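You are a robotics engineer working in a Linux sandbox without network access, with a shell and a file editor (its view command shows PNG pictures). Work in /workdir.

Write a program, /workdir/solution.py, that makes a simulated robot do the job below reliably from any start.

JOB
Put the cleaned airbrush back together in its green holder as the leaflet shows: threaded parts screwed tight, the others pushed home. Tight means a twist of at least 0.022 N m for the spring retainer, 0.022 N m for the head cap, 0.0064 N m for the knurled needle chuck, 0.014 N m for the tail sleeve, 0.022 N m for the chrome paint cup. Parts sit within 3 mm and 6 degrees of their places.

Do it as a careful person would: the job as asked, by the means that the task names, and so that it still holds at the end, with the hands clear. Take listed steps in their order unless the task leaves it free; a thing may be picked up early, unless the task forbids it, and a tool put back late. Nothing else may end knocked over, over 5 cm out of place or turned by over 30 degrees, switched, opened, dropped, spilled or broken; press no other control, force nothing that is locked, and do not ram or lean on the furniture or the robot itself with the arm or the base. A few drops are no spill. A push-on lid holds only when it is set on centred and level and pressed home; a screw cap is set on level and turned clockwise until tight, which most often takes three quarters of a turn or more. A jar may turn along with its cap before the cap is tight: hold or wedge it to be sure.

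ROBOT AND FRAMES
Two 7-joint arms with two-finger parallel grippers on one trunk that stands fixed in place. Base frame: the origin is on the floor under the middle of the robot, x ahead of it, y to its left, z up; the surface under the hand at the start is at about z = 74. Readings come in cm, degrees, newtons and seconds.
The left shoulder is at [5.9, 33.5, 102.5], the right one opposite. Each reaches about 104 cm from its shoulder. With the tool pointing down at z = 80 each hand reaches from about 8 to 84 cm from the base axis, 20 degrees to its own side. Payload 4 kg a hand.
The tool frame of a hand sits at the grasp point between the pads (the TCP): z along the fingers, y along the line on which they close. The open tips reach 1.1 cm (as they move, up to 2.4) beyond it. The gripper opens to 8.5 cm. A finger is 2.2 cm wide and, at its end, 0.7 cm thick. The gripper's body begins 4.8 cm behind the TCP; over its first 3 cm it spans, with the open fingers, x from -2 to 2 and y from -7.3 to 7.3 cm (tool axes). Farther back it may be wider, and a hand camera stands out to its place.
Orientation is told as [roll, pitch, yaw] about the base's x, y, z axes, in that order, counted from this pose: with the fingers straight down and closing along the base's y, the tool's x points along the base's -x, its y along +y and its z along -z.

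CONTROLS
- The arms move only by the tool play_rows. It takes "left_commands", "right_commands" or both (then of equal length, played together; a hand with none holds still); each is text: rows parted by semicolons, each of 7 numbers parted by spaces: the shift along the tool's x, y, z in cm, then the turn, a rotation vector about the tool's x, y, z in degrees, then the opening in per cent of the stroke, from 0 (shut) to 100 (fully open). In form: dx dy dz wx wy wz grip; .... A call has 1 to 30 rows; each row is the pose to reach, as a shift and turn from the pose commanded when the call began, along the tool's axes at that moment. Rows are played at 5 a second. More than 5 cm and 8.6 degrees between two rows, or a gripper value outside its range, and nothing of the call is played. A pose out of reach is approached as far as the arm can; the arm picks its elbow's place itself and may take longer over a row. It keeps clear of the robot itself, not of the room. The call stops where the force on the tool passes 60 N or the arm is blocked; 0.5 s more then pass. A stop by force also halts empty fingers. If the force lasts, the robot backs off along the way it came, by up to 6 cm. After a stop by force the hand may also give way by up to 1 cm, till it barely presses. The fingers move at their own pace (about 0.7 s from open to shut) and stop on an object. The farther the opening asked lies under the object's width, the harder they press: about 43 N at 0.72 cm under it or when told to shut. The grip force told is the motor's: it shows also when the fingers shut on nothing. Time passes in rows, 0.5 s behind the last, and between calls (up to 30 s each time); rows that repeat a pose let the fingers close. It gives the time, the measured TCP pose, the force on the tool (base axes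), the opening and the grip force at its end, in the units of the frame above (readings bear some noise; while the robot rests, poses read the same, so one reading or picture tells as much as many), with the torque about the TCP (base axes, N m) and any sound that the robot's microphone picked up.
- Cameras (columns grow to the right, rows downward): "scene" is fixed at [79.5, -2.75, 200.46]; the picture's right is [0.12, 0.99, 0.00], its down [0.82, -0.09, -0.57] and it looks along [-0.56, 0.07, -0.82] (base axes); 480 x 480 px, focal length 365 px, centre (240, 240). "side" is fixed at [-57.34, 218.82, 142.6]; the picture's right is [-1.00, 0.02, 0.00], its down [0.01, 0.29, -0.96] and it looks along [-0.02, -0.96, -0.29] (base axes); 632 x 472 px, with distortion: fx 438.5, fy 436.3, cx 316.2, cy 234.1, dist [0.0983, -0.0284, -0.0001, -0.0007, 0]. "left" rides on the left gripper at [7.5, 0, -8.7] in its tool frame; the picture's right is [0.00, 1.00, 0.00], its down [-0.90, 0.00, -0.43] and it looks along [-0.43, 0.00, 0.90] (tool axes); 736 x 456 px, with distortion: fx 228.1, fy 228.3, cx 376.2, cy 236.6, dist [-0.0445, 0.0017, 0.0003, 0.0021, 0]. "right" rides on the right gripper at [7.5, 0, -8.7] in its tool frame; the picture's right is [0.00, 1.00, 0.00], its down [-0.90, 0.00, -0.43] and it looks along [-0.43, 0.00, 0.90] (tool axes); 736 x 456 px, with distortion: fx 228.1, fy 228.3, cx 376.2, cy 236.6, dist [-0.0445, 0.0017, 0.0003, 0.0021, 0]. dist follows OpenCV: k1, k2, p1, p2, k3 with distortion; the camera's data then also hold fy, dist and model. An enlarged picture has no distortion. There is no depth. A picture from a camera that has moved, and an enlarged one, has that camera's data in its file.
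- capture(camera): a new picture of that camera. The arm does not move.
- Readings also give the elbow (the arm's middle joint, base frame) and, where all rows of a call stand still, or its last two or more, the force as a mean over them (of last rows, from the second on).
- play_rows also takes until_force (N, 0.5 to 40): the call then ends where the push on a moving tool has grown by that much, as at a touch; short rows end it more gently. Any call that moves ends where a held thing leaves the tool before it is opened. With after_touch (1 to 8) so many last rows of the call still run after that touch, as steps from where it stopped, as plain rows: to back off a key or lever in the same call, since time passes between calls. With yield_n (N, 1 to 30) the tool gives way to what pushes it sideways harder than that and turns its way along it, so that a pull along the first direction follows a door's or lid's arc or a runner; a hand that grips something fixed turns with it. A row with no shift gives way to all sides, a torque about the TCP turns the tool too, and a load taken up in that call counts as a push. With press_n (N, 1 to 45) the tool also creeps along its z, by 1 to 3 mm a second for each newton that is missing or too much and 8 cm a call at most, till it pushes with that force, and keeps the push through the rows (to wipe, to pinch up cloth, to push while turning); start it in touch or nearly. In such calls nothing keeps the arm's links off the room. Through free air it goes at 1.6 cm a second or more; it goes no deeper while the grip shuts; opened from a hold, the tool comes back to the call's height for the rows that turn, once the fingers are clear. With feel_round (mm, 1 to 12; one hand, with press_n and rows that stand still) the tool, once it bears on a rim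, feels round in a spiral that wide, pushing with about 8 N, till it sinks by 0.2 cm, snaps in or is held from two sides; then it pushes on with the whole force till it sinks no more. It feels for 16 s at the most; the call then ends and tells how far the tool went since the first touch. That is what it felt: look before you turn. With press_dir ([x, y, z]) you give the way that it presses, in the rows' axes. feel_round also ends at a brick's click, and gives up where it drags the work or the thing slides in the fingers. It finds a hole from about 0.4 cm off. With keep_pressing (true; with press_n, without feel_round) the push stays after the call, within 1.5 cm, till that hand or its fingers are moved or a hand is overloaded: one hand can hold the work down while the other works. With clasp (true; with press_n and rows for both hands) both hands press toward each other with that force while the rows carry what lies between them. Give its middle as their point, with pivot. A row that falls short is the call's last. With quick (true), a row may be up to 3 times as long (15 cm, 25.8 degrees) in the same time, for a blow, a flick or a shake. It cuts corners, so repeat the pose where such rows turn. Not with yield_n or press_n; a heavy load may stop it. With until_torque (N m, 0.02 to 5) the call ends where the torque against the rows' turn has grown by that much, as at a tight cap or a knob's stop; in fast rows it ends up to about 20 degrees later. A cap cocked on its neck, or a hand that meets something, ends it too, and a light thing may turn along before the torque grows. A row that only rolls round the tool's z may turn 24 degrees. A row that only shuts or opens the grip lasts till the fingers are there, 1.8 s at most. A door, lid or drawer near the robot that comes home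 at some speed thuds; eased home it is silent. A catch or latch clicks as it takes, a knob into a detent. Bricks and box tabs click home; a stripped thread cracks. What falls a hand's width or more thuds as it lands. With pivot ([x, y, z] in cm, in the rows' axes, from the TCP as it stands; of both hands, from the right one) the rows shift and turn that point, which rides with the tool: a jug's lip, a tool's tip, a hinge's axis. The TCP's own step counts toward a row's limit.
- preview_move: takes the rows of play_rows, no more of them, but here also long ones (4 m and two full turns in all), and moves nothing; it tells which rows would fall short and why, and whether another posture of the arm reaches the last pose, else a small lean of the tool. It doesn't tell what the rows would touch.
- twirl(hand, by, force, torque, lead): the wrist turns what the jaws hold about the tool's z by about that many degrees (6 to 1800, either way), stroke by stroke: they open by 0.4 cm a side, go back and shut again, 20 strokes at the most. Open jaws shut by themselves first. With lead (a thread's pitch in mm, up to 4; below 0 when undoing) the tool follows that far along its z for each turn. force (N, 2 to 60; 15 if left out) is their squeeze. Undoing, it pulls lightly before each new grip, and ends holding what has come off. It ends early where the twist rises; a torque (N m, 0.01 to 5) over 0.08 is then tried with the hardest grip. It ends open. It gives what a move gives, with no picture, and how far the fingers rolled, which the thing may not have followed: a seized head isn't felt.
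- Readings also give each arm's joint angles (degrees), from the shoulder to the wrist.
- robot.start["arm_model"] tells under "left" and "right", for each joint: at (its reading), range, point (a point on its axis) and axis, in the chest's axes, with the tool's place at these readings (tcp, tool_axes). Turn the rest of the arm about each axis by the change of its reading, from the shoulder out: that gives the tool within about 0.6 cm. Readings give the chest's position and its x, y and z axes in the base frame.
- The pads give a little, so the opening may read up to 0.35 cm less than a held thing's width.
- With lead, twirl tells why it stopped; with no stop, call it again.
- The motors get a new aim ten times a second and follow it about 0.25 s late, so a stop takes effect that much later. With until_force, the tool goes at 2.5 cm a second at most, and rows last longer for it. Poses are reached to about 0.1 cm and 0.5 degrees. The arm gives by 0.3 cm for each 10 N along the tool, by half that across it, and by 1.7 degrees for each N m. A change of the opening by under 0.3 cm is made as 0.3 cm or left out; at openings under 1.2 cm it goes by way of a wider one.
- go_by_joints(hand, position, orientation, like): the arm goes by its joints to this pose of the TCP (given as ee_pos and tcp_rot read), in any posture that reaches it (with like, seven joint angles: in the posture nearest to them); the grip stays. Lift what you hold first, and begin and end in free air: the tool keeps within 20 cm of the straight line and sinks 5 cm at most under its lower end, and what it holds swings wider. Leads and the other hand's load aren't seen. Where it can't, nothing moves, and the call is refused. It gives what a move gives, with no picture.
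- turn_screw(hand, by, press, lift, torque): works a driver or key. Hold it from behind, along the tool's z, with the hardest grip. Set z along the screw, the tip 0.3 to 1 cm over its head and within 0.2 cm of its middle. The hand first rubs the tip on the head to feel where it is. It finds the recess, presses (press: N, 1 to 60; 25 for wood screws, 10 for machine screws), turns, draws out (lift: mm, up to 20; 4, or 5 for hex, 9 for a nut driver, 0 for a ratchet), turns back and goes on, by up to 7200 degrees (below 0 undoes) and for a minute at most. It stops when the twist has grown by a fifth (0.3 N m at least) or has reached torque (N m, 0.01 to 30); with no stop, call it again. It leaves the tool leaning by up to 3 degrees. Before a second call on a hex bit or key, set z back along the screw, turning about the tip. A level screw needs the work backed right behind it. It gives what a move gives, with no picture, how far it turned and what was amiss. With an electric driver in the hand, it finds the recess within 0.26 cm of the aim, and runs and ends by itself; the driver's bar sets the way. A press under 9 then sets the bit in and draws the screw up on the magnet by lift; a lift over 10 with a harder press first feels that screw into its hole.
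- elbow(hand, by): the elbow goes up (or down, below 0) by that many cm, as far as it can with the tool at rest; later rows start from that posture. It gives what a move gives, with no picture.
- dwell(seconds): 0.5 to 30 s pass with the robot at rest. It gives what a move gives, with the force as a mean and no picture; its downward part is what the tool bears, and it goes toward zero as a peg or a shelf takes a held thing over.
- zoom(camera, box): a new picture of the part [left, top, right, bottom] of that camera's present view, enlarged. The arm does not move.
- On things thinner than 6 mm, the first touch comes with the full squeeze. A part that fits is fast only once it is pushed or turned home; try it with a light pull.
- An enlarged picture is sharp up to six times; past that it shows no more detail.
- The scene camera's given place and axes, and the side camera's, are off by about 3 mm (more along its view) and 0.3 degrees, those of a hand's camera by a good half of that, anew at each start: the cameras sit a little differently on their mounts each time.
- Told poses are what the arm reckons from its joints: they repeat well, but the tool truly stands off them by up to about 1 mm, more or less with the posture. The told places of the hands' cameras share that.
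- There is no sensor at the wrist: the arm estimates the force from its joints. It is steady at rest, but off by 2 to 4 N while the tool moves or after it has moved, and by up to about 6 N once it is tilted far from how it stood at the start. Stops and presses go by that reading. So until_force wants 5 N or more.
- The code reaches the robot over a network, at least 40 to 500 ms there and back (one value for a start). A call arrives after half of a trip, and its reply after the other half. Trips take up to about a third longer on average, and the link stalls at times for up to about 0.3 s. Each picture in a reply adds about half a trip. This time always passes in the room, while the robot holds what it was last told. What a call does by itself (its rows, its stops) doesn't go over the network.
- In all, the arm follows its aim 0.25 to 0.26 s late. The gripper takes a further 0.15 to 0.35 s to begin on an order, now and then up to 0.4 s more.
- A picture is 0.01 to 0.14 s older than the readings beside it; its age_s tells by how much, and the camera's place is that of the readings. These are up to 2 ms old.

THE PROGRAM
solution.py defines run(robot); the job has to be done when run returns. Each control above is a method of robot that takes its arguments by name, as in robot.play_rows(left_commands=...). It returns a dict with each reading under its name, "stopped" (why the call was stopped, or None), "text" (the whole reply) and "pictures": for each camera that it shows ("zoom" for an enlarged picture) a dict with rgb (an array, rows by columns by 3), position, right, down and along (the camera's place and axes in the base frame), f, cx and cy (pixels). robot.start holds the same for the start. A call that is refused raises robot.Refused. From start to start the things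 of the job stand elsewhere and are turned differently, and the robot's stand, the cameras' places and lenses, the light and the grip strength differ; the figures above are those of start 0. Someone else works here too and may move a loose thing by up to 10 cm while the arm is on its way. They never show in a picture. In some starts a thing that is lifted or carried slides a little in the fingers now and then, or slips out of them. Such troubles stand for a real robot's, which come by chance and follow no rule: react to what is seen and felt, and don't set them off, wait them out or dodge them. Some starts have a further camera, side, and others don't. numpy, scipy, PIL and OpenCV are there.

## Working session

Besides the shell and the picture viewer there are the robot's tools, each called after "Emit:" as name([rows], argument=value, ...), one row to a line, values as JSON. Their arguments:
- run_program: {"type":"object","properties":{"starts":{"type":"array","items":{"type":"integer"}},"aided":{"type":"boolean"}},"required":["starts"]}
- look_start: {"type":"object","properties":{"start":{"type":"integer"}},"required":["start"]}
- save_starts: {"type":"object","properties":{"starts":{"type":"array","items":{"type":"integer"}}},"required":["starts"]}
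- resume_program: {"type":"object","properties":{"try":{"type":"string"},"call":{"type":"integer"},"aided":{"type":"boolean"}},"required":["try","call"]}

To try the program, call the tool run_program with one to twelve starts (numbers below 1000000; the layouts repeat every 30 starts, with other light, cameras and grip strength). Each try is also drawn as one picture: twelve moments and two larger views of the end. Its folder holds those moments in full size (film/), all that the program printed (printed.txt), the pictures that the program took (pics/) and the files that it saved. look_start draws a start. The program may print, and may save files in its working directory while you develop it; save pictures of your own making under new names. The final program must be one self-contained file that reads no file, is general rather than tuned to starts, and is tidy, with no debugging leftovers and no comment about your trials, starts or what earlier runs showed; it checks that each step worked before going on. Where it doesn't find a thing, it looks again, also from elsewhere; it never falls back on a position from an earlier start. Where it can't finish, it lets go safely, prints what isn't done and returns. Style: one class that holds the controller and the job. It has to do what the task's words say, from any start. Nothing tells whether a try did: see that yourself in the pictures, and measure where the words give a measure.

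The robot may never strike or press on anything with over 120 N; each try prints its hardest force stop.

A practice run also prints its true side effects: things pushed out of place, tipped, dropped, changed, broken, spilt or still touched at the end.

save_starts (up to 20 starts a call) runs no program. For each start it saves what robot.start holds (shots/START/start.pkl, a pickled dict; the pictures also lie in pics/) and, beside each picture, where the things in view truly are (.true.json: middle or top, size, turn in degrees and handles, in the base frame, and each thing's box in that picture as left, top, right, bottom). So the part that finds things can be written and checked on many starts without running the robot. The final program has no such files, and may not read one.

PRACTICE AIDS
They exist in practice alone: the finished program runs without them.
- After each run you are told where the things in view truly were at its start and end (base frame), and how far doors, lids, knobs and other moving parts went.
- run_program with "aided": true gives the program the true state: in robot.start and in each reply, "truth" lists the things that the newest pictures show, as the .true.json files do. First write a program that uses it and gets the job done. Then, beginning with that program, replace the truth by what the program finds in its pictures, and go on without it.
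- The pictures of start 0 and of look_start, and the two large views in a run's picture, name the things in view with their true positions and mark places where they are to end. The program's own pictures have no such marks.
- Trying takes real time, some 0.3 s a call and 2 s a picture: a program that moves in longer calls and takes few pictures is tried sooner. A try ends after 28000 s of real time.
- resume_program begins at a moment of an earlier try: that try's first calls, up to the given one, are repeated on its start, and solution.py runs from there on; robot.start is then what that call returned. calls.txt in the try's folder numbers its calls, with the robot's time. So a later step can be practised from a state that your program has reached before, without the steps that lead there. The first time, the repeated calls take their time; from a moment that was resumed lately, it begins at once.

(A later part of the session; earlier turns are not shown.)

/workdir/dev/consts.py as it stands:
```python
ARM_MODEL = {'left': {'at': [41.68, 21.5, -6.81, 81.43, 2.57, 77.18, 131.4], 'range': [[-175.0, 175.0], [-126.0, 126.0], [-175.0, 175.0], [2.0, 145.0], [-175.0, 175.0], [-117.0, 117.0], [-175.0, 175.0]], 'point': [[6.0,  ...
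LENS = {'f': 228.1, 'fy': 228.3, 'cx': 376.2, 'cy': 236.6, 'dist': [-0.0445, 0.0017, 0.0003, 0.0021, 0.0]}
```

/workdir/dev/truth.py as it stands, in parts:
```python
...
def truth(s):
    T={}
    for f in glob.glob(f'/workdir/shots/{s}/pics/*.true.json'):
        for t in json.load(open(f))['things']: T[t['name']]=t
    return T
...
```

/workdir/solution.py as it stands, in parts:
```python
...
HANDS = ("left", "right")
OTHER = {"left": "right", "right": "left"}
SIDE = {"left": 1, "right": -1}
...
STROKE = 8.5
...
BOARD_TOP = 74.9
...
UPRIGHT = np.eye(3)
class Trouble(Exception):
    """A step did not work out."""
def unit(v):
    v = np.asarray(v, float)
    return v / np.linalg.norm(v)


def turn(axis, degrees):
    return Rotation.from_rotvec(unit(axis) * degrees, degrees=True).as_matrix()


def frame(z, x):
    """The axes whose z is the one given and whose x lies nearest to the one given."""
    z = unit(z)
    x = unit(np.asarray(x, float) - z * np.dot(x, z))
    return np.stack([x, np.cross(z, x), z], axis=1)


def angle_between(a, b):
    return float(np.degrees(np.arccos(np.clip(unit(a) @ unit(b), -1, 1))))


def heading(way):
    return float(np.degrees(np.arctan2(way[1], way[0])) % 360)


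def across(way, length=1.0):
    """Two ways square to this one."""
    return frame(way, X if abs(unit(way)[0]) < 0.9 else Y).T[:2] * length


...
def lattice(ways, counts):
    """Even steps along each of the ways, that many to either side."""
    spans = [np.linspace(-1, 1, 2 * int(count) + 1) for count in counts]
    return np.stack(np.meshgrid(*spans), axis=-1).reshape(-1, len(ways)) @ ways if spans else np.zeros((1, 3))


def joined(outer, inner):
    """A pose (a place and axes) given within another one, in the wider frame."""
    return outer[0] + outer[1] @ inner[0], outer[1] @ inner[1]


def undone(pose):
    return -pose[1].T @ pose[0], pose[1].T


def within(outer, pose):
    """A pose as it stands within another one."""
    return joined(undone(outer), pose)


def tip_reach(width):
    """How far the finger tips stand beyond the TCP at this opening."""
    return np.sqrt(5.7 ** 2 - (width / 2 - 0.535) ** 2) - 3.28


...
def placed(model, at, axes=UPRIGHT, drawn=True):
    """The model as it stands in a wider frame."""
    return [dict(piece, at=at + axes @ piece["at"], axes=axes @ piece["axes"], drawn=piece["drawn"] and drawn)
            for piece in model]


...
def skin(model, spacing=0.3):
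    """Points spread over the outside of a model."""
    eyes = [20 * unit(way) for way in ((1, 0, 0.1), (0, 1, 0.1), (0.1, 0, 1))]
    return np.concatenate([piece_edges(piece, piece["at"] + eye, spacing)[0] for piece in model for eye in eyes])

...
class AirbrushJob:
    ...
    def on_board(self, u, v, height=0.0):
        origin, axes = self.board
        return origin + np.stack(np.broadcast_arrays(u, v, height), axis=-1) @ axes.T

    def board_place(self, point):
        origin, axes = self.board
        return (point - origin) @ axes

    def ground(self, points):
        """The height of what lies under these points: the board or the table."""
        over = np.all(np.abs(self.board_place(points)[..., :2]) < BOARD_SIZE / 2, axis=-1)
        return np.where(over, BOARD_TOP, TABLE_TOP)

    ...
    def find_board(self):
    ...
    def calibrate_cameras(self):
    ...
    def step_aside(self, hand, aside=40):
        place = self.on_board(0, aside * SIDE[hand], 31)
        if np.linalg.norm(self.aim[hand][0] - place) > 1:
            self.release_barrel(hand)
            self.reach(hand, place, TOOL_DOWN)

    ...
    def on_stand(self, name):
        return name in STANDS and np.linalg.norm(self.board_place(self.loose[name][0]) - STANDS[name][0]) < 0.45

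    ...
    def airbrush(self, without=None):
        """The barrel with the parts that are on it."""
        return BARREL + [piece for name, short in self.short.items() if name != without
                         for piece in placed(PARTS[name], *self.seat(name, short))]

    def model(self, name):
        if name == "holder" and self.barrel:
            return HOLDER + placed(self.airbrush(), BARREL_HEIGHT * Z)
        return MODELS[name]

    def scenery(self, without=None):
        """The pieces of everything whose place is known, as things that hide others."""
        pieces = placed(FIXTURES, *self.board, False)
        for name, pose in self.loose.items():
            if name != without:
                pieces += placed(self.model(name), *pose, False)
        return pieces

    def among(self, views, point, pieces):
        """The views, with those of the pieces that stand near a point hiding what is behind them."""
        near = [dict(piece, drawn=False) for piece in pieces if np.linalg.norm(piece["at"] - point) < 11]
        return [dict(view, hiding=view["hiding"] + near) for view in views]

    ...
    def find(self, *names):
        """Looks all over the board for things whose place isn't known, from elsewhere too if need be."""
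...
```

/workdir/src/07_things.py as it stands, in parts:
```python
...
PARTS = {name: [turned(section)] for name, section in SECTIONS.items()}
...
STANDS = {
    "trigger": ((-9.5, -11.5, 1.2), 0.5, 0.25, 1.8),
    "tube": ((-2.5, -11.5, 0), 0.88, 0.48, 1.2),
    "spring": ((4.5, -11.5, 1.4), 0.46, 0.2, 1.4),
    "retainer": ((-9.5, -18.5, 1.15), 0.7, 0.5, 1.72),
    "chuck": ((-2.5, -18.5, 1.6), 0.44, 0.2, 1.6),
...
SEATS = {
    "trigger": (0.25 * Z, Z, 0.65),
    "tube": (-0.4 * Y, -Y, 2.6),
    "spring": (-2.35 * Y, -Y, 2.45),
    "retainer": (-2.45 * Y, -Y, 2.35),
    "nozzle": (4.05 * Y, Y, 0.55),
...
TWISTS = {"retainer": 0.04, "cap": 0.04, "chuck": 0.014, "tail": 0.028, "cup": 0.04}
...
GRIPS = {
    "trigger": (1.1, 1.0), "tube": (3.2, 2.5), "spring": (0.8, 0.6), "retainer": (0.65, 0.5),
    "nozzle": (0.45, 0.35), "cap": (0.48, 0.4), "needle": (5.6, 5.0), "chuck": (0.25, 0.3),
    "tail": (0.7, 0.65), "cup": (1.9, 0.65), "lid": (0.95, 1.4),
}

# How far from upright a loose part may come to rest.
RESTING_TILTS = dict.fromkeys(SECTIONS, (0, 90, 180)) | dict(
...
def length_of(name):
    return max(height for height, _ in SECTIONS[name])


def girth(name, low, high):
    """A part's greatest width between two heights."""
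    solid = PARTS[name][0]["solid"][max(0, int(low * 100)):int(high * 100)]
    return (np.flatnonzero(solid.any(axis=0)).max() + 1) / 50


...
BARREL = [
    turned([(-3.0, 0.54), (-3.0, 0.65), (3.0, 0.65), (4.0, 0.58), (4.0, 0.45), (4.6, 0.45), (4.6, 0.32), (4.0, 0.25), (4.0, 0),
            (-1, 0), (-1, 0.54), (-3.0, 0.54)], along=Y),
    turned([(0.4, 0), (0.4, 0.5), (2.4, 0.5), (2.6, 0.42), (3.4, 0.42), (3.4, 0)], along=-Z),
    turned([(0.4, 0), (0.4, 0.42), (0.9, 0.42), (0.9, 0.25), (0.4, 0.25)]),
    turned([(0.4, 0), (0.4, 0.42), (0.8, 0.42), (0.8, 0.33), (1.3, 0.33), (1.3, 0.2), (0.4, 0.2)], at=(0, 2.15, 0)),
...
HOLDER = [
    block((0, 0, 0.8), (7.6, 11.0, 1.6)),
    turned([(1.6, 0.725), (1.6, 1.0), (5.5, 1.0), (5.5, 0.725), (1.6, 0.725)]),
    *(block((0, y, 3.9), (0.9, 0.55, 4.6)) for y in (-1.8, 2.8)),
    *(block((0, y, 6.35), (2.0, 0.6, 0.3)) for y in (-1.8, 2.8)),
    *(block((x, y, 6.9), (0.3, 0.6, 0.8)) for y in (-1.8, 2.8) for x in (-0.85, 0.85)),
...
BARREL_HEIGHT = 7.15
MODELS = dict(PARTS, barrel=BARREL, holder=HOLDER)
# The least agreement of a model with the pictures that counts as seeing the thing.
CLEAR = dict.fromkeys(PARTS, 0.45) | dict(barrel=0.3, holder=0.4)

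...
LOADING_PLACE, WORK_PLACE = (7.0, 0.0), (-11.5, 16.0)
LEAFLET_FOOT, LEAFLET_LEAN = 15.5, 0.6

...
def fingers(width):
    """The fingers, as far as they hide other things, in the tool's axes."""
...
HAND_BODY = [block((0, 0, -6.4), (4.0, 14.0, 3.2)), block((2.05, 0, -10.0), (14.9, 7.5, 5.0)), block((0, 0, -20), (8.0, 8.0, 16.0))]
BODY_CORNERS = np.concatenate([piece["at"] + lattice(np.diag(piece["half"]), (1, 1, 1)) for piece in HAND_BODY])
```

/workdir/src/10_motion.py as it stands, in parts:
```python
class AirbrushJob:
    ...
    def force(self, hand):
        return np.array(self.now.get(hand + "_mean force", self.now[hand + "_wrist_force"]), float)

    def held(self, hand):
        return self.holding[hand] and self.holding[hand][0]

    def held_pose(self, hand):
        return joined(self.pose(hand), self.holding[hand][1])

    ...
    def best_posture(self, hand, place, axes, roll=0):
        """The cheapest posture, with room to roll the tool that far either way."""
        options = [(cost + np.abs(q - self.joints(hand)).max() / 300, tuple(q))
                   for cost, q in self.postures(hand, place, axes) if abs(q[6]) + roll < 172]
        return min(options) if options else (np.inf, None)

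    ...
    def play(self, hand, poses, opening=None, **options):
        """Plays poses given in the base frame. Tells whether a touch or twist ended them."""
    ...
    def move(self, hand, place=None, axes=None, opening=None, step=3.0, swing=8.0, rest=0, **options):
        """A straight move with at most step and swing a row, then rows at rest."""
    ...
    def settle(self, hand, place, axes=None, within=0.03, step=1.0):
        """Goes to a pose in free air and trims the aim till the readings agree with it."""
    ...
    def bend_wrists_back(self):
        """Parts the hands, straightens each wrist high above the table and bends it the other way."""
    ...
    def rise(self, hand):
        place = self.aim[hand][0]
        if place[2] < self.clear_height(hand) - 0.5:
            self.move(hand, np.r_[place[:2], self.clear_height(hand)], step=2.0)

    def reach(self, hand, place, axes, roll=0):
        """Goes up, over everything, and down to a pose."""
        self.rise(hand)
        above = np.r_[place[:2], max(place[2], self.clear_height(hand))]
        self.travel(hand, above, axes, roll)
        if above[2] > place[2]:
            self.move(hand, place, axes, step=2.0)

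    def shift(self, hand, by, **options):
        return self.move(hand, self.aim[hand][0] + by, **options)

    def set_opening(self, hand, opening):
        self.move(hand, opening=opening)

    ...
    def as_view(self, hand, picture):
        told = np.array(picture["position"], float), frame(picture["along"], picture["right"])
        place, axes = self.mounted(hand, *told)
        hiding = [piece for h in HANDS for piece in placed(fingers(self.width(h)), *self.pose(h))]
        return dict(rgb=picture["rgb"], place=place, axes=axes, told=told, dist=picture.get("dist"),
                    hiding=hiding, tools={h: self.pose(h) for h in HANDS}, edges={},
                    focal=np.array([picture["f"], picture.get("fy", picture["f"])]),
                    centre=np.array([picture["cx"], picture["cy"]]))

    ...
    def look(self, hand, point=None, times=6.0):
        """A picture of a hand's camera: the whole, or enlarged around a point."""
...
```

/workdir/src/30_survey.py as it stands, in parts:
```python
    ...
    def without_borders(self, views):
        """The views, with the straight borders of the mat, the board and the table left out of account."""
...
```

```bash
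cd /workdir && python3 - <<'E'
p='src/07_things.py'; s=open(p).read()
s=s.replace('dict.fromkeys(PARTS, 0.45) | dict(barrel=0.3, holder=0.4)','dict.fromkeys(PARTS, 0.42) | dict(barrel=0.36, holder=0.42)')
s=s.replace('"needle": (5.6, 5.0)','"needle": (10.9, 5.0)')
s=s.replace('''"lid": (0.95, 1.4),
}
''','''"lid": (0.95, 1.4),
}
FIRST_NEEDLE_GRIP = 5.6
''')
s=s.replace('''LEAFLET_FOOT,''','''PARKING = [(5, 27), (0, 31), (9, 32), (10, 24), (6, -31), (11, -25)]
LEAFLET_FOOT,''')
open(p,'w').write(s)
E
cat > src/40_handling.py <<'E'

    # ------------------------------------------------------------------ handling
    # A grip is a pose of the tool together with the width that the fingers meet there.

    def obstacles(self, hand, without):
        other = OTHER[hand]
        near = self.steadying == other or self.held(other) == without
        hand_there = placed(fingers(self.width(other)) + HAND_BODY, *self.pose(other)) if near else []
        return skin(self.scenery(without) + hand_there, 0.4)

    def room(self, obstacles, place, axes, opening):
        """How far a hand at this pose stays from things, from what they stand on and from the leaflet."""
        local = (obstacles - place) @ axes
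        gaps = [np.linalg.norm(np.maximum(np.abs(local - piece["at"]) - piece["half"], 0), axis=1).min()
                for piece in fingers(opening) + HAND_BODY]
        corners = place + BODY_CORNERS @ axes.T
        u, _, height = self.board_place(corners).T
        return min(*gaps, (corners[:, 2] - self.ground(corners)).min(), (LEAFLET_FOOT + LEAFLET_LEAN * height - u).min())

    @staticmethod
    def opening_for(width):
        return min(STROKE, max(1.5, width + 1.1))

    def best_grip(self, hands, name, grips, then=lambda hand, place, axes: 0):
        """The hand and the grip with the most room and the easiest postures; then gives the cost of what follows."""
        options = []
        for hand in hands:
            obstacles = self.obstacles(hand, name)
            for grip in grips:
                place, axes, width = grip
                room = min(self.room(obstacles, place - axes[:, 2] * back, axes, self.opening_for(width)) for back in (0, 2, 4))
                if room > 0.15:
                    cost = self.best_posture(hand, place, axes, 35)[0] + self.best_posture(hand, place + 12 * Z, axes, 35)[0]
                    cost += 6 * max(0, 1.2 - room) + (1 + axes[2, 2]) * 10
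                    if cost < np.inf:
                        options.append((cost + then(hand, place, axes), hand, grip))
        cost, hand, grip = min(options, key=lambda option: option[0], default=(np.inf, None, None))
        return (hand, grip) if cost < np.inf else (None, None)

    def stands_up(self, name):
        return angle_between(self.loose[name][1][:, 2], Z) < 30

    def grips_from_behind(self, name, height):
        at, axes = self.loose[name]
        back, width = axes[:, 2], girth(name, height + 0.15, height + 5)
        return [(at + back * (height + tip_reach(width)), turn(back, spin) @ frame(-back, -X), width) for spin in range(0, 360, 15)]

    def grips_across(self, name, reach):
        """Grips from above on a part that lies, with the pads reaching that far from its leading end."""
        at, axes = self.loose[name]
        back, width = axes[:, 2], girth(name, reach - 2.2, reach)
        end = at + back * reach
        if back[2] < -0.85:
            return [(end - back * tip_reach(width), turn(back, spin) @ frame(back, -X), width) for spin in range(0, 360, 15)]
        side, grips = unit(np.cross(Z, back)), []
        for lean in (0, -15, 15, -30, 30):
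            z = turn(side, lean) @ -Z
            x = frame(z, back)[:, 0]
            tip = end - 1.1 * x + 0.9 * z
            corners = tip + lattice(np.array([1.1 * x, (self.opening_for(width) / 2 + 0.7) * side]), (1, 1))
            tip += z * max(0, (self.ground(corners) - 0.15 + min(0.2, width / 5) - corners[:, 2]).max()) / z[2]
            if abs(z @ back) < 0.65 and (tip - end + 0.3 * back) @ z > min(0.4, width / 2):
                grips += [(tip - z * tip_reach(width), frame(z, sign * x), width) for sign in (1, -1)]
        return grips

    def look_round(self, hand, point, swing=38, times=6):
        """Two pictures of a point, with the hand rolled to either side."""
        axes, views = self.aim[hand][1], []
        for roll in (-swing, swing):
            self.move(hand, axes=axes @ turn(Z, roll), swing=20, rest=2)
            views.append(self.look(hand, point, times))
        self.move(hand, axes=axes, swing=20)
        return views

    def locate(self, name, views, near=None, closely=False):
        """Renews a thing's pose from close views; it counts as lost if they don't show it."""
        at, axes = self.loose[name]
        views = self.among(views, at, self.scenery(name))
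        if name == "needle" and near is not None:
            views = [dict(view, near=(near, 3.0)) for view in views]
        if name in ("holder", "barrel"):
            shifts, turns = [X, Y], [4 * Z]
        elif name in STANDS and self.on_stand(name):
            shifts, turns = [0.6 * X, 0.6 * Y], []
        else:
            shifts, turns = [0.8 * X, 0.8 * Y, 0.6 * Z], across(axes[:, 2], 14)
            views = self.without_borders(views)
        if closely:
            shifts, turns = across(views[0]["tools"][views[0]["hand"]][1][:, 2], 0.3), []
        at, axes, score = self.fit(views, self.model(name), at, axes, shifts, turns)
        if score < CLEAR[name] * (0.7 if closely else 1):
            del self.loose[name]
            raise Trouble(f"the {name} is not where it was")
        if name in PARTS and angle_between(axes[:, 2], Z) < 5:
            at, axes = at + (axes[:, 2] - Z) * length_of(name) / 2, UPRIGHT
        self.loose[name] = at, axes

    def close_in(self, hand, name, grip, grips):
        """Looks at a thing from two sides, puts the open fingers round it and looks again. Gives the grip's width."""
        place, axes, width = grip
        tips = place + axes[:, 2] * tip_reach(width)
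        outside = skin(placed(self.model(name), *self.loose[name]))
        hover = place - axes[:, 2] * (((tips - outside) @ axes[:, 2]).max() + 2.0)
        self.reach(hand, hover - axes[:, 2] * 5 * (axes[2, 2] > -0.5), axes, 35)
        self.move(hand, hover, opening=self.opening_for(width), step=1.5)
        middle = tips if name == "needle" else (outside.min(axis=0) + outside.max(axis=0)) / 2
        times = 6 if name in PARTS else 3
        self.locate(name, self.look_round(hand, middle, times=times), tips)

        def renewed():
            return min(grips(), key=lambda option: np.linalg.norm(option[1] - axes), default=grip)

        place, axes, width = renewed()
        self.move(hand, place + axes[:, 2] * ((hover - place) @ axes[:, 2]), axes, rest=1)
        self.settle(hand, place, axes, within=0.06, step=0.8)
        self.locate(name, [self.look(hand, middle, times)], tips, closely=True)
        place, axes, width = renewed()
        self.settle(hand, place, axes)
        return width

    def squeeze(self, hand, name, width):
        self.move(hand, opening=0, rest=2)
        found = self.width(hand)
        if not 0.8 * width - 0.03 < found < width + 0.15:
            self.set_opening(hand, self.opening_for(width))
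            raise Trouble(f"the fingers meet {found:.2f} cm on the {name}, not {width:.2f}")

    def grasp(self, hand, name, grip, grips):
        self.release_barrel(hand)
        self.squeeze(hand, name, self.close_in(hand, name, grip, grips))
        at, axes = within(self.pose(hand), self.loose.pop(name))
        self.holding[hand] = name, (at * [1, name == "barrel", 1], axes), self.width(hand)

    def lift(self, hand, height, step=0.3):
        self.shift(hand, height * Z, step=step, rest=1)
        self.check_hold(hand)

    def check_hold(self, hand):
        name, _, width = self.holding[hand]
        if self.width(hand) < 0.5 * width:
            self.holding[hand] = None
            raise Trouble(f"the {name} has left the fingers")

    def make_way(self, hand, point):
        """Takes the other hand out of the way of this one."""
        other = OTHER[hand]
        if self.steadying != other or np.linalg.norm((self.aim[other][0] - point)[:2]) < 22:
            self.step_aside(other)

    def let_go(self, hand, back):
        """Opens the fingers and draws the hand back along itself."""
        self.set_opening(hand, self.opening_for(self.width(hand)))
        self.holding[hand] = None
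        self.shift(hand, -back * self.aim[hand][1][:, 2], step=0.8)

    def swing_to(self, hand, place, degrees=0.0, step=1.5):
        """Carries a thing level to a place, turning it about the upright by that much."""
        start, axes = self.aim[hand]
        count = int(max(np.linalg.norm(place - start) / step, abs(degrees) / 6)) + 1
        shares = np.arange(1, count + 1) / count
        self.play(hand, [(start + (place - start) * share, turn(Z, degrees * share) @ axes) for share in shares])
        self.check_hold(hand)

    def put_elsewhere(self, name, spots, hands=HANDS):
        """Moves a part to the first free spot that the same hand reaches."""
        def grips():
            if self.stands_up(name):
                return self.grips_from_behind(name, GRIPS[name][0])
            return self.grips_across(name, 3.6 if name == "cup" else GRIPS[name][1])

        others = skin(self.scenery(name))
        for spot in (self.on_board(*spot) for spot in spots):
            if np.linalg.norm((others - spot)[:, :2], axis=1).min() > 4.5:
                def then(hand, place, axes):
                    return self.best_posture(hand, np.r_[spot[:2], place[2]], axes)[0]

                hand, grip = self.best_grip(hands, name, grips(), then)
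                if hand:
                    break
        else:
            raise Trouble(f"no hand can move the {name}")
        self.make_way(hand, grip[0])
        self.grasp(hand, name, grip, grips)
        self.lift(hand, 2.0)
        self.put_down(hand, spot)

    def put_down(self, hand, spot):
        name, (place, axes) = self.held(hand), self.aim[hand]
        points = skin(placed(self.model(name), *self.held_pose(hand)) + placed(fingers(self.width(hand))[::3], place, axes))
        middle = skin(placed(self.model(name), *self.held_pose(hand))).mean(axis=0)
        goal = place + np.r_[(spot - middle)[:2], self.ground(spot) + 0.03 - points[:, 2].min()]
        height = self.highest_near(np.linspace(middle, spot, 30), 5.0, name) - BOARD_TOP + 1.0
        self.swing_to(hand, np.r_[place[:2], goal[2] + height])
        self.swing_to(hand, goal + height * Z, step=2.0)
        self.move(hand, goal + 0.6 * Z, step=0.8)
        self.move(hand, goal, step=0.15, rest=2)
        self.loose[name] = self.held_pose(hand)
        self.let_go(hand, 4)

    def highest_near(self, path, reach, without):
        points = skin(self.scenery(without))
        near = spatial.distance.cdist(points[:, :2], path[:, :2]).min(axis=1) < reach
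        return points[near, 2].max(initial=BOARD_TOP)

    def hand_over(self, giver):
        """Holds a part out by its front, and the other hand takes it from behind."""
        taker, (name, held, _) = OTHER[giver], self.holding[giver]
        height = max(FIRST_NEEDLE_GRIP if name == "needle" else GRIPS[name][0], GRIPS[name][1] + 0.1 if name != "lid" else 0)
        back, options = SIDE[taker] * Y, []
        obstacles = skin(self.scenery(), 0.4)
        for above in (13, 17, 22):
            for roll in range(0, 360, 30):
                at = self.on_board(-2, 0, above)
                give = joined((at, turn(back, roll) @ frame(back, Z)), undone(held))
                both = np.r_[obstacles, skin(placed(HAND_BODY, *give), 0.4)]
                for sign in (1, -1):
                    take = at + back * (height + 2.4), frame(-back, sign * give[1][:, 1])
                    rooms = [self.room(obstacles, *give, 3), *(self.room(both, take[0] + back * step, take[1], 3) for step in (0, 5, 10))]
                    if min(rooms) > 1.2:
                        cost = self.best_posture(giver, *give)[0] + self.best_posture(taker, *take, 40)[0] + above / 4
                        options.append((cost, give, take))
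        cost, give, take = min(options, key=lambda option: option[0], default=(np.inf, None, None))
        if cost == np.inf:
            raise Trouble(f"the hands can't pass the {name}")
        self.step_aside(taker)
        self.reach(giver, *give)
        self.check_hold(giver)
        self.loose[name] = self.held_pose(giver)

        def grips():
            place, axes, width = self.grips_from_behind(name, height)[0]
            return [(place, frame(axes[:, 2], take[1][:, 0]), width)]

        self.grasp(taker, name, grips()[0], grips)
        self.let_go(giver, 4)
        self.shift(taker, 4 * back, step=1.0)
        self.check_hold(taker)
        self.step_aside(giver)

    def take(self, name, hands):
        """Gets a part into one of these hands, held from behind. Gives that hand."""
        if name not in self.loose:
            self.find(name)
        if self.stands_up(name):
            pickers = hands

            def grips():
                return self.grips_from_behind(name, FIRST_NEEDLE_GRIP if name == "needle" else GRIPS[name][0])
        else:
            pickers = [OTHER[hand] for hand in hands]

            def grips():
                return self.grips_across(name, GRIPS[name][1])

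        hand, grip = self.best_grip(pickers, name, grips())
        if not hand:
            self.put_elsewhere(name, [(2, 0), (8, 3), (8, -4)])
            raise Trouble(f"the {name} had to be moved first")
        self.make_way(hand, grip[0])
        self.grasp(hand, name, grip, grips)
        upright = pickers is hands
        self.lift(hand, 5.5 if name == "needle" else 2.0, 0.25)
        if upright:
            return hand
        self.hand_over(hand)
        return OTHER[hand]
E
cat > src/50_holder.py <<'E'

    # ------------------------------------------------------ the holder and barrel

    def clear_the_way(self):
        """Sets the cup and its lid aside if they lie where the holder or the hands have to go."""
        for name in ("cup", "lid"):
            if name in self.short:
                continue
            if name not in self.loose:
                self.find(name)
            at, axes = self.loose[name]
            u, v, _ = self.board_place(at + axes[:, 2] * length_of(name) / 2)
            to_stands = min(np.hypot(u - place[0], v - place[1]) for place, *_ in STANDS.values())
            if u < -3.0 or abs(v) < 10 or to_stands < 4.5:
                self.put_elsewhere(name, PARKING)

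    def holder_is_at(self, spot, front):
        at, axes = self.loose["holder"]
        return np.linalg.norm(at - self.on_board(*spot)) < 1.0 and angle_between(axes[:, 1], front) < 3

    def move_holder(self, spot, front):
        """Carries the holder by its socket, just clear of things, along the middle of the board."""
        if "holder" not in self.loose:
            self.find("holder")
        if self.holder_is_at(spot, front):
            return
        goal = self.on_board(*spot), frame(Z, np.cross(front, Z))

        def grips():
            at, axes = self.loose["holder"]
            return [(at + axes @ [0, 0.3, 6.2], frame(-Z, sign * axes[:, 1]), 2.0) for sign in (1, -1)]

        def tool_at_goal(place, axes):
            return joined(goal, within(self.loose["holder"], (place, axes)))

        def then(hand, place, axes):
            end = tool_at_goal(place, axes)
            return self.best_posture(hand, *end)[0] + abs(heading(end[1][:, 0]) - heading(axes[:, 0])) / 60

        hand, grip = self.best_grip([hand for hand in HANDS if not self.held(hand)], "holder", grips(), then)
        if not hand:
            raise Trouble("no hand can move the holder")
        self.step_aside(OTHER[hand])
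        self.grasp(hand, "holder", grip, grips)
        start, axes = self.aim[hand]
        end, end_axes = joined(goal, undone(self.holding[hand][1]))
        turning = heading(end_axes[:, 0]) - heading(axes[:, 0])
        corner = np.r_[end[0], start[1], end[2]] if spot == WORK_PLACE else end
        path = np.r_[np.linspace(start, corner, 20), np.linspace(corner, end, 20)]
        up = (self.highest_near(path, 4.3 if abs(turning) < 6 else 7.0, "holder") - BOARD_TOP + 0.8) * Z
        self.lift(hand, up[2])
        self.swing_to(hand, corner + up, step=1.0)
        self.swing_to(hand, corner + up, turning)
        self.swing_to(hand, end + up, step=1.0)
        self.settle(hand, end + 0.4 * Z, end_axes, within=0.06, step=0.4)
        self.shift(hand, -0.5 * Z, step=0.15, rest=2)
        at, axes = self.held_pose(hand)
        self.loose["holder"] = np.r_[at[:2], BOARD_TOP], frame(Z, axes[:, 0])
        self.let_go(hand, 7)

    def grips_on_barrel(self, leans):
        """Grips on the ends of the lying barrel, with the hand leaning over its top."""
        at, axes = self.loose["barrel"]
        grips = []
        for lean in np.radians(leans):
            z = -np.cos(lean) * Z - np.sin(lean) * axes[:, 2]
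            x = frame(z, -axes[:, 2])[:, 0]
            tip = at + 0.8 * axes[:, 1] + 0.4 * z + x * 1.2 * np.sin(lean)
            grips += [(tip - z * tip_reach(7.6), frame(z, sign * x), 7.6) for sign in (1, -1)]
        return grips

    def seat_barrel(self):
        """Takes the lying barrel by its ends, turns its stem down and lowers it into the holder."""
        if "barrel" not in self.loose:
            self.find("barrel")
        front = Y * np.sign(self.loose["barrel"][1][2, 0]) * -1
        self.move_holder(LOADING_PLACE, front)

        def seat(above=0.0):
            at, axes = self.loose["holder"]
            return at + (BARREL_HEIGHT + above) * Z, axes

        def grips():
            return self.grips_on_barrel([30, 20])

        def then(hand, place, axes):
            end = joined(seat(), within(self.loose["barrel"], (place, axes)))
            room = self.room(self.obstacles(hand, "barrel"), *end, 7.6)
            return self.best_posture(hand, *end)[0] + 20 * (1 + end[1][2, 2]) + (np.inf if room < 0.2 else 0)

        hand, grip = self.best_grip(HANDS, "barrel", grips(), then)
        if not hand:
            raise Trouble("no hand can put the barrel in")
        watcher = OTHER[hand]
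        self.step_aside(watcher, 24)
        self.grasp(hand, "barrel", grip, grips)
        self.lift(hand, 2.0)

        def tool(above):
            return joined(seat(above), undone(self.holding[hand][1]))

        self.move(hand, np.r_[self.aim[hand][0][:2], tool(7)[0][2]], step=1.5)
        self.move(hand, *tool(7), step=1.5, swing=6)
        self.move(hand, *tool(4), step=0.8, rest=2)
        self.check_hold(hand)
        views = [self.look(hand, seat(1)[0], 2.5), self.look(watcher, seat(0)[0], 5)]
        carried = placed(BARREL, *self.held_pose(hand), False)
        self.locate("holder", [dict(view, hiding=view["hiding"] + carried) for view in views])
        views = [self.agreeing(view, placed(HOLDER, *self.loose["holder"]), carried) for view in views]
        self.measure_held(hand, self.among(views, seat()[0], self.scenery()), [0.8 * X, 0.8 * Z], [15 * Y])
        self.settle(hand, *tool(2.2), step=0.5)
        free = self.force(hand)
        for above in np.arange(1.9, -0.5, -0.25):
            self.shift(hand, Z * (tool(above)[0] - self.aim[hand][0]), step=0.1, rest=2)
            if (self.force(hand) - free)[2] > 6:
                break
        self.loose["barrel"] = self.held_pose(hand)
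        if self.loose["barrel"][0][2] > seat(0.6)[0][2]:
            raise Trouble("the barrel doesn't go into the holder")
        self.shift(hand, 0.1 * Z)
        self.let_go(hand, 5)
        del self.loose["barrel"]
        self.barrel = seat()

    def steady_barrel(self, hand):
        """Holds the barrel from above, with the camera looking at the end where the other hand works."""
        if self.steadying == hand:
            return

        def grips():
            at, axes = self.loose["holder"]
            return [(at + axes @ [0, 0.5, BARREL_HEIGHT + 1.85], frame(-Z, -SIDE[hand] * axes[:, 1]), 1.3)]

        self.squeeze(hand, "barrel", self.close_in(hand, "holder", grips()[0], grips))
        self.steadying = hand
        place, axes = self.pose(hand)
        barrel_axes = frame(Z, np.cross(-SIDE[hand] * axes[:, 0], Z))
        self.barrel = self.loose["holder"][0] + BARREL_HEIGHT * Z, barrel_axes

    def release_barrel(self, hand):
        if self.steadying == hand:
            self.steadying = None
            self.let_go(hand, 5)

    def watch(self, hand, name):
        """Brings a hand's camera to where it sees an upright seat from the side."""
        self.release_barrel(hand)
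        at, axes = self.loose["holder"]
        way = SIDE[hand] * axes[:, 1]
        place = at + axes @ SEATS[name][0] * [1, 1, 0] + 10.5 * way + 10.3 * Z
        self.reach(hand, place + 4 * way + 9 * Z, frame(-way, Z))
        self.locate("holder", [self.look(hand, at + 5 * Z, 4)])
        self.barrel = joined(self.loose["holder"], (BARREL_HEIGHT * Z, UPRIGHT))
        self.move(hand, place, step=2.0, rest=1)
E
cat > src/60_parts.py <<'E'

    # ------------------------------------------------------------ fitting a part

    def agreeing(self, view, model, hiding=()):
        """The view, shifted so that it shows a model just where that is taken to be."""
        middle = view["near"][0] if "near" in view else np.mean([piece["at"] for piece in model], axis=0)
        seen = dict(view, hiding=view["hiding"] + list(hiding))
        at, _, score = self.fit([seen], placed(model, -middle), middle, UPRIGHT, across(middle - view["place"], 0.55))
        if score < 0.25:
            raise Trouble("a camera doesn't show the airbrush clearly")
        return dict(view, place=view["place"] + middle - at)

    def measure_held(self, hand, views, shifts, turns):
        """Renews how a thing sits in the fingers."""
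        name, pose, width = self.holding[hand]
        local = []
        for view in views:
            back = undone(view["tools"][hand])
            place, axes = joined(back, (view["place"], view["axes"]))
            local.append({key: value for key, value in view.items() if key != "near"}
                         | dict(place=place, axes=axes, hiding=placed(view["hiding"], *back)))
        at, axes, score = self.fit(local, MODELS[name], *pose, shifts, turns)
        if name in PARTS and np.radians(angle_between(axes[:, 2], -Z)) * length_of(name) < 0.08:
            at, axes, _ = self.fit(local, MODELS[name], at, frame(-Z, X), np.eye(3) * 0.15)
        if score < 0.7 * CLEAR[name]:
            raise Trouble(f"the {name} doesn't show in the fingers")
        self.holding[hand] = name, (at, axes), width

    def seat_pose(self, name, short=0.0):
        return joined(self.barrel, self.seat(name, short))

    def working_axes(self, hand, name):
        out = self.seat_pose(name)[1][:, 2]
        return frame(-out, Z if out[2] < 0.5 else turn(Z, 15 * SIDE[hand]) @ self.barrel[1][:, 1] * SIDE[hand])

    def tool_for(self, hand, name, short, roll=0.0):
        """The pose of the tool that holds a part in line with its seat, that far short of it."""
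        at, axes = self.holding[hand][1]
        tool = self.working_axes(hand, name) @ turn(Z, roll) @ frame(-axes[:, 2], X).T
        return self.seat_pose(name, short)[0] - tool @ at, tool

    def held_short(self, hand, name):
        at, axes = self.seat_pose(name)
        return (self.held_pose(hand)[0] - at) @ axes[:, 2]

    def approach_seat(self, hand, place, axes):
        back = -axes[:, 2]
        level = back[2] < 0.5
        self.reach(hand, place + (4 * back + 3 * Z) * level, axes, 45)
        self.move(hand, place, step=1.2)

    def line_up(self, hand, name):
        """Holds a part before its seat and measures both with the two hands' cameras."""
        depth, gap = SEATS[name][2], 1.3 if name == "needle" else 2.0
        self.approach_seat(hand, *self.tool_for(hand, name, depth + gap))
        self.check_hold(hand)
        mouth, between = self.seat_pose(name, depth)[0], self.seat_pose(name, depth + gap / 2)[0]
        own, watched = [], []
        for roll in (-38, 38):
            self.move(hand, *self.tool_for(hand, name, depth + gap, roll), swing=15, rest=2)
            carried = placed(PARTS[name], *self.held_pose(hand), False)
            for views, camera, times in ((own, hand, 6), (watched, OTHER[hand], 4.5 if self.steadying else 6)):
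                view = self.among([self.look(camera, between, times)], mouth, placed(HOLDER, *self.loose["holder"]))[0]
                views.append((dict(view, near=(mouth, 3.2)), carried))
        at, axes, score = self.fit([dict(view, hiding=view["hiding"] + carried) for view, carried in own],
                                   self.airbrush(), *self.barrel, np.eye(3) * 0.5)
        if score < 0.3:
            raise Trouble(f"the seat of the {name} doesn't show")
        self.barrel = at, axes
        target = placed(self.airbrush(), at, axes)
        views = [view for view, _ in own[:1]] + [self.agreeing(view, target, carried) for view, carried in watched]
        self.measure_held(hand, self.among(views, mouth, target), [0.7 * X, 0.15 * Y, 0.8 * Z], [min(14, 40 / length_of(name)) * Y, X])

    def creep(self, hand, name, goal, limit, free):
        """Moves a part in, step by step, till it is only that short or pushes that hard. Gives its push."""
        out = self.seat_pose(name)[1][:, 2]
        push = (self.force(hand) - free) @ out
        while push < limit and (ahead := self.held_short(hand, name) - goal) > 0.04:
            self.shift(hand, -out * min(0.25, ahead + 0.03, 0.06 + (limit - push) * 0.035), step=0.1, rest=2)
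            push = (self.force(hand) - free) @ out
        return push

    def nearest_in_this_grip(self, hand, name):
        """How short of its seat a part stands when the finger tips reach the barrel."""
        return GRIPS[name][0] - 0.12 - (self.holding[hand][1][0][2] - tip_reach(self.width(hand)))

    def enter(self, hand, name):
        """Slides a part in most of the way; where it catches on a rim, tries a little to each side."""
        depth = SEATS[name][2]
        goal = max(0.3, self.nearest_in_this_grip(hand, name) + 0.2)
        out = self.seat_pose(name)[1][:, 2]
        self.settle(hand, *self.tool_for(hand, name, depth + 0.55), step=0.5)
        self.shift(hand, -0.25 * out, step=0.1, rest=3)
        free, line = self.force(hand), self.aim[hand][0]
        sides = across(out)
        tries = [(radius * np.array([np.cos(t), np.sin(t)])) @ sides for radius, count in ((0.09, 6), (0.18, 10))
                 for t in np.arange(count) * 2 * np.pi / count]
        for offset in tries:
            if self.creep(hand, name, goal, 5, free) < 5 or self.held_short(hand, name) < goal + 0.12:
                self.short[name] = self.held_short(hand, name)
                return free
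            place = self.aim[hand][0] + 0.4 * out
            self.move(hand, place, step=0.2)
            self.move(hand, line + out * ((place - line) @ out) + offset, rest=2)
        self.move(hand, *self.tool_for(hand, name, depth + 1.5), step=0.3)
        raise Trouble(f"the {name} doesn't go in")

    def push_home(self, hand, name, free):
        """Pushes a part till it snaps in, wringing it a little as the push grows."""
        nearest = self.nearest_in_this_grip(hand, name)
        if nearest > 0.1:
            self.creep(hand, name, nearest + 0.2, 12, free)
            return False
        if name == "spring":
            self.creep(hand, name, 0.0, 4, free)
            return True
        heard = len(self.sounds)
        for limit in (9, 12, 15, 19, 24, 30):
            push = self.creep(hand, name, -0.25, limit, free)
            place, axes = self.aim[hand]
            if len(self.sounds) == heard:
                self.play(hand, [(place, axes @ turn(Z, roll)) for roll in (8, 8, 0, -8, -8, 0) * 2 + (0, 0)])
            if len(self.sounds) > heard or push < limit:
                break
        self.shift(hand, -axes[:, 2] * 0.03 * push, rest=1)
        return len(self.sounds) > heard

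    def screw_tight(self, hand, name, free):
        """Turns a part in strokes of the fingers till its twist has twice risen to what it needs."""
        self.creep(hand, name, 0.0, 4, free)
        axes, stops = self.working_axes(hand, name), 0
        for _ in range(36):
            place = self.pose(hand)[0]
            self.holding[hand] = None
            self.move(hand, place, opening=self.opening_for(girth(name, 0, 9)) - 0.3)
            self.move(hand, place, axes @ turn(Z, -30), swing=20, rest=1)
            text = self.call("twirl", hand=hand, by=60, force=12, torque=TWISTS[name], lead=0.7)["text"]
            self.aim[hand], self.opening[hand] = self.pose(hand), self.width(hand)
            stops = stops + 1 if "twist at the wrist rose" in text else 0
            if stops == 2:
                break
        self.move(hand, axes=axes, swing=20)
        return stops == 2

    def measure_short(self, hand, name):
        """Measures how far a part stands short of its seat; it counts as lost if it isn't there."""
        at, axes = self.seat_pose(name, self.short[name])
        point = at + axes[:, 2] * min(length_of(name), max(length_of(name) - 1.5, 1.0))
        rest = placed(self.airbrush(without=name), *self.barrel)
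        views = [self.look(hand, point), self.look(OTHER[hand], point, 4.5 if self.steadying else 6)]
        views = self.among(views, point, placed(HOLDER, *self.loose["holder"]))
        views = [self.agreeing(view, rest, placed(PARTS[name], at, axes, False)) for view in views]
        found, _, score = self.fit(self.among(views, point, rest), PARTS[name], at, axes, [0.7 * axes[:, 2], *across(axes[:, 2], 0.1)])
        if score < 0.6 * CLEAR[name]:
            del self.short[name]
            raise Trouble(f"the {name} isn't on the barrel")
        self.short[name] += (found - at) @ axes[:, 2]

    def grip_again(self, hand, name):
        """Takes a part that is on the barrel by its usual grip."""
        at, axes = self.seat_pose(name, self.short[name])
        width = girth(name, GRIPS[name][0] + 0.15, 20)
        place, tool = at + axes[:, 2] * (GRIPS[name][0] + tip_reach(width)), self.working_axes(hand, name)
        self.set_opening(hand, self.opening_for(width))
        self.settle(hand, place, tool, step=0.5)
        free = self.force(hand)
        self.squeeze(hand, name, width)
        self.holding[hand] = name, within(self.pose(hand), (at, axes)), self.width(hand)
        return free

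    def fit_part(self, name):
        out = SEATS[name][1]
        hands = HANDS if out[2] else ["left" if out[1] > 0 else "right"]
        hand = next((hand for hand in HANDS if self.held(hand) == name), None)
        if name not in self.short:
            hand = hand or self.take(name, hands)
        hand = hand or hands[-1]
        self.rise(hand)
        if np.linalg.norm((self.aim[hand][0] - self.barrel[0])[:2]) < 22 and self.steadying != OTHER[hand]:
            self.step_aside(hand, 34 if hand == "left" else 10)
        if out[2]:
            self.watch(OTHER[hand], name)
        else:
            self.steady_barrel(OTHER[hand])
        if name not in self.short:
            self.line_up(hand, name)
            free = self.enter(hand, name)
        for _ in range(5):
            if not self.held(hand):
                free = self.grip_again(hand, name)
            home = (self.screw_tight if name in TWISTS else self.push_home)(hand, name, free)
            self.short[name] = max(0.0, self.held_short(hand, name)) if self.held(hand) else 0.0
            rear = self.seat_pose(name, self.short[name] + length_of(name))[0]
            tips = self.aim[hand][0] + self.aim[hand][1][:, 2] * 2.4
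            self.let_go(hand, (tips - rear) @ self.aim[hand][1][:, 2] + 1.2)
            self.measure_short(hand, name)
            if home and abs(self.short[name]) < 0.25:
                self.shift(hand, -3 * self.aim[hand][1][:, 2], step=1.5)
                return
        raise Trouble(f"the {name} doesn't go home")
E
python3 - <<'E'
p='/workdir/src/10_motion.py'; s=open(p).read()
s=s.replace('hiding=hiding, tools=','hand=hand, hiding=hiding, tools=')
open(p,'w').write(s)
E
cat > dev/dbg.py <<'E'

import pickle, sys, types, time, base64, zlib, traceback, os
np.set_printoptions(precision=2, suppress=True, linewidth=200)
L, R = HANDS
KEY = dict(holder='airbrush holder', barrel='barrel', cup='chrome', lid='cup lid', trigger='trigger', tube='needle tube', spring='return spring', retainer='retainer', nozzle='nozzle', cap='head cap', needle='long needle', chuck='chuck', tail='tail sleeve')
STATE = ('aim', 'opening', 'mount', 'sounds', 'board', 'table_edge', 'loose', 'holding', 'steadying', 'barrel', 'short', 'done')
class Dev(AirbrushJob):
    ncall = 0; nfit = 0; depth = 0; KEEP = True
    def __init__(s, robot):
        if 'arm_model' not in robot.start: robot.start['arm_model'] = ARM_MODEL
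        robot.start.setdefault('pictures', {})
        for h in HANDS:
            if h not in robot.start['pictures']:
                robot.start['pictures'][h] = dict(LENS, rgb=np.zeros((456, 736, 3), np.uint8))
        s.truth = {}; s.t0 = time.time(); s.log = open('log.txt', 'w') if hasattr(robot, 'play_rows') else sys.stdout
        super().__init__(robot)
    def p(s, *a): print('  ' * s.depth + '#%d' % s.ncall, *a, file=s.log, flush=True)
    def call(s, control, **kw):
        r = super().call(control, **kw); s.ncall += 1
        for t in r.get('truth', []): s.truth[t['name']] = t
        if control not in ('zoom', 'capture'):
            out = [l for l in r['text'].split('\n') if l and not l.startswith(('t:', 'left_', 'right_', 'chest', 'left joints allow', 'right joints allow', 'stops so far', 'head pan')) and 'as was asked' not in l and l not in ('fingers rolled: 60.0', 'strokes: 1')]
            if out: s.p('>>', ' | '.join(out)[:300])
        return r
    def say(s, h, tag='', q=False):
        N = s.now; s.p(tag, h[0], N[h + '_ee_pos'], 'F', np.round(s.force(h), 1), 'w', N[h + '_width'], round(N[h + '_finger_force']), *([N[h + '_tcp_rot'], np.round(N[h + '_joint angles'])] if q else []))
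    def shot(s, h, P, times=6, name=None):
        v = s.look(h, P, times)
        if name:
            cv2.imwrite(name + '.png', v['rgb'][:, :, ::-1]); pickle.dump((v, dict(s.truth), {k: s.pose(k) for k in HANDS}), open(name + '.pkl', 'wb'))
        return v
    def true(s, name):
        t = [t for k, t in s.truth.items() if KEY[name] in k]
        return t and 'true %s y%.0f t%.0f' % (t[0]['centre'], t[0]['yaw'], t[0]['tilt']) or ''
    def mid(s, name, pose):
        o = skin(MODELS[name]); a, x = pose
        return '%s t%.1f h%.1f' % (a + x @ (o.min(0) + o.max(0)) / 2, angle_between(x[:, 2], Z), heading(x[:, 2] if name in PARTS else x[:, 1]))
    def fit(s, views, model, at, axes, *a, **k):
        t = time.process_time(); r = super().fit(views, model, at, axes, *a, **k); who = sys._getframe(1).f_code.co_name
        if who not in ('recognise', 'overview') and s.log is not sys.stdout:
            s.nfit += 1; s.p('fit%d' % s.nfit, who, 's%.2f' % r[2], 'by', r[0] - at, Rotation.from_matrix(r[1] @ axes.T).as_rotvec(degrees=True).round(1), '%.1fs' % (time.process_time() - t))
            if s.KEEP:
                V = [dict(v, edges={}, rgb=cv2.imencode('.jpg', v['rgb'], [1, 97])[1]) for v in views]
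                open(f'fit{s.nfit}.pkz', 'wb').write(zlib.compress(pickle.dumps((V, model, at, axes, a, k, r)), 1))
        return r
    def checkpoint(s, tag):
        pickle.dump({k: getattr(s, k) for k in STATE if hasattr(s, k)} | dict(ncall=s.ncall), open(f'state_{s.ncall}.pkl', 'wb')); s.p('== state', tag, 'real %.0f cpu %.0f sim %.0f' % (time.time() - s.t0, time.process_time(), s.now['t']))
    def restore(s):
        if 'SAVED' in globals(): s.__dict__.update(pickle.loads(zlib.decompress(base64.b64decode(SAVED))))
        return 'SAVED' in globals()
def traced(name, after=None, point=False):
    def f(s, *a, **k):
        if point: s.checkpoint(name)
        s.p(name, *[x for x in a if isinstance(x, (str, int, float))]); s.depth += 1
        try:
            r = getattr(AirbrushJob, name)(s, *a, **k)
            if after: after(s, r, *a)
            return r
        finally: s.depth -= 1
    if hasattr(AirbrushJob, name): setattr(Dev, name, f)
traced('recognise', lambda s, r, *a: s.p('->', r[0], 's%.2f' % r[2], s.mid(r[0], r[1]), s.true(r[0])))
traced('locate', lambda s, r, n, *a: s.p('->', s.mid(n, s.loose[n]), s.true(n)))
traced('squeeze', lambda s, r, h, *a: s.say(h, '->', 1))
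traced('measure_held', lambda s, r, h, *a: s.p('-> in hand', s.holding[h][1][0], s.holding[h][1][1][:, 2], s.mid(s.held(h), s.held_pose(h)), s.true(s.held(h))))
traced('creep', lambda s, r, h, n, g, l, f: s.p('-> push %.1f short %.2f' % (r, s.held_short(h, n)), s.pose(h)[0], 'dF', (s.force(h) - f).round(1), 'w', s.width(h)))
traced('measure_short', lambda s, r, h, n: s.p('-> short %.2f' % s.short[n], s.mid(n, s.seat_pose(n, s.short[n])), s.true(n), 'barrel', s.barrel[0], s.true('barrel')))
for n in ('find', 'put_elsewhere', 'move_holder', 'seat_barrel', 'fit_part', 'hand_over', 'line_up', 'enter', 'push_home', 'screw_tight', 'grip_again', 'steady_barrel', 'watch'): traced(n, point=True)
for n in ('take', 'grasp', 'put_down', 'recover'): traced(n)
E
cat > dev/e1.py <<'E'
def run(robot):
    j = Dev(robot)
    try:
        if not j.restore():
            j.bend_wrists_back(); j.find_board(); j.calibrate_cameras(); j.find('holder', 'barrel', 'cup', 'lid')
        if not j.barrel:
            j.clear_the_way(); j.seat_barrel()
        j.move_holder(WORK_PLACE, Y)
        for n in SEATS:
            if n not in j.done: j.fit_part(n); j.done.append(n)
    except Exception:
        j.p(traceback.format_exc()); print(traceback.format_exc()[-400:])
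    j.checkpoint('end')
E
cat > dev/mk.sh <<'E'
#!/bin/bash
# usage: mk.sh main.py [state.pkl]
cd /workdir; cat src/[0-8]*.py dev/consts.py dev/dbg.py "$1" > solution.py
if [ -n "$2" ]; then python3 -c "
import zlib,base64,sys;print('SAVED = %r' % base64.b64encode(zlib.compress(open('$2','rb').read())).decode())" >> solution.py; fi
python3 -m py_compile solution.py; python3 -m pyflakes solution.py 2>/dev/null | head
E
dev/mk.sh dev/e1.py
```

```text
(no output)
```

Emit:
run_program(starts=[7], aided=true)

```text
start 7: the program ran to its end; ended at 189 s after 83 calls; force stops 0; side effects: none; picture: runs/047_start7/film.png
truly, at the start (base frame, cm): airbrush holder middle [43.0, -11.5, 78.5], turned -90.0 degrees; bare airbrush barrel middle [32.7, -11.8, 75.5], turned 0.0 degrees; return spring middle [46.5, -23.0, 77.0], turned -90.0 degrees; trigger button middle [32.5, -23.0, 77.1], turned -90.0 degrees; needle tube middle [39.5, -23.0, 77.1], turned -90.0 degrees; spring retainer middle [32.5, -30.0, 76.9], turned -90.0 degrees; brass nozzle middle [36.0, 0.0, 77.3], turned -90.0 degrees; head cap middle [44.0, 0.0, 77.2], turned -90.0 degrees; long needle middle [39.5, -36.9, 80.8], turned -90.0 degrees; knurled needle chuck middle [39.5, -30.0, 77.1], turned -90.0 degrees; tail sleeve middle [46.5, -30.0, 77.7], turned -90.0 degrees; chrome paint cup middle [41.3, 6.8, 76.0], turned 75.0 degrees; paint cup lid middle [53.5, -14.4, 75.8], turned -143.0 degrees; airbrush board middle [42.0, -11.5, 76.7], turned -90.0 degrees; airbrush leaflet middle [70.2, -2.8, 87.3], turned -98.0 degrees; orange t-shirt middle [67.3, -65.2, 77.6], its own corners (two of the hem, then the upper outer ends) [[67.8, -73.1, 74.5], [66.9, -65.9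, 74.5], [77.1, -60.2, 74.5], [59.6, -70.7, 74.5]], the middle of its top edge [69.6, -56.8, 74.9], 21% lying open
truly, at the end (base frame, cm): airbrush holder middle [48.9, -11.3, 78.5], turned -90.0 degrees; bare airbrush barrel middle [32.7, -11.8, 75.5], turned 0.0 degrees; return spring middle [46.5, -23.0, 77.0], turned -90.0 degrees; trigger button middle [32.5, -23.0, 77.1], turned -90.0 degrees; needle tube middle [39.5, -23.0, 77.1], turned -90.0 degrees; spring retainer middle [32.5, -30.0, 76.9], turned -90.0 degrees; brass nozzle middle [36.0, 0.0, 77.3], turned -90.0 degrees; head cap middle [44.0, 0.0, 77.2], turned -90.0 degrees; long needle middle [39.5, -36.9, 80.8], turned -90.0 degrees; knurled needle chuck middle [39.5, -30.0, 77.1], turned -90.0 degrees; tail sleeve middle [46.5, -30.0, 77.7], turned -90.0 degrees; chrome paint cup middle [41.3, 6.9, 76.0], turned 75.0 degrees; paint cup lid middle [46.7, 15.3, 75.8], turned -141.0 degrees; airbrush board middle [42.0, -11.5, 76.7], turned -90.0 degrees; airbrush leaflet middle [70.2, -2.8, 87.3], turned -98.0 degrees
Traceback (most recent call last):
  File "solution.py", line 1610, in run
    j.clear_the_way(); j.seat_barrel()
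                       ~~~~~~~~~~~~~^^
  File "solution.py", line 1591, in f
    r = getattr(AirbrushJob, name)(s, *a, **k)
  File "solution.py", line 1272, in seat_barrel
    raise Trouble("no hand can put the barrel in")
<run_path>.Trouble: no hand can put the barrel in
```

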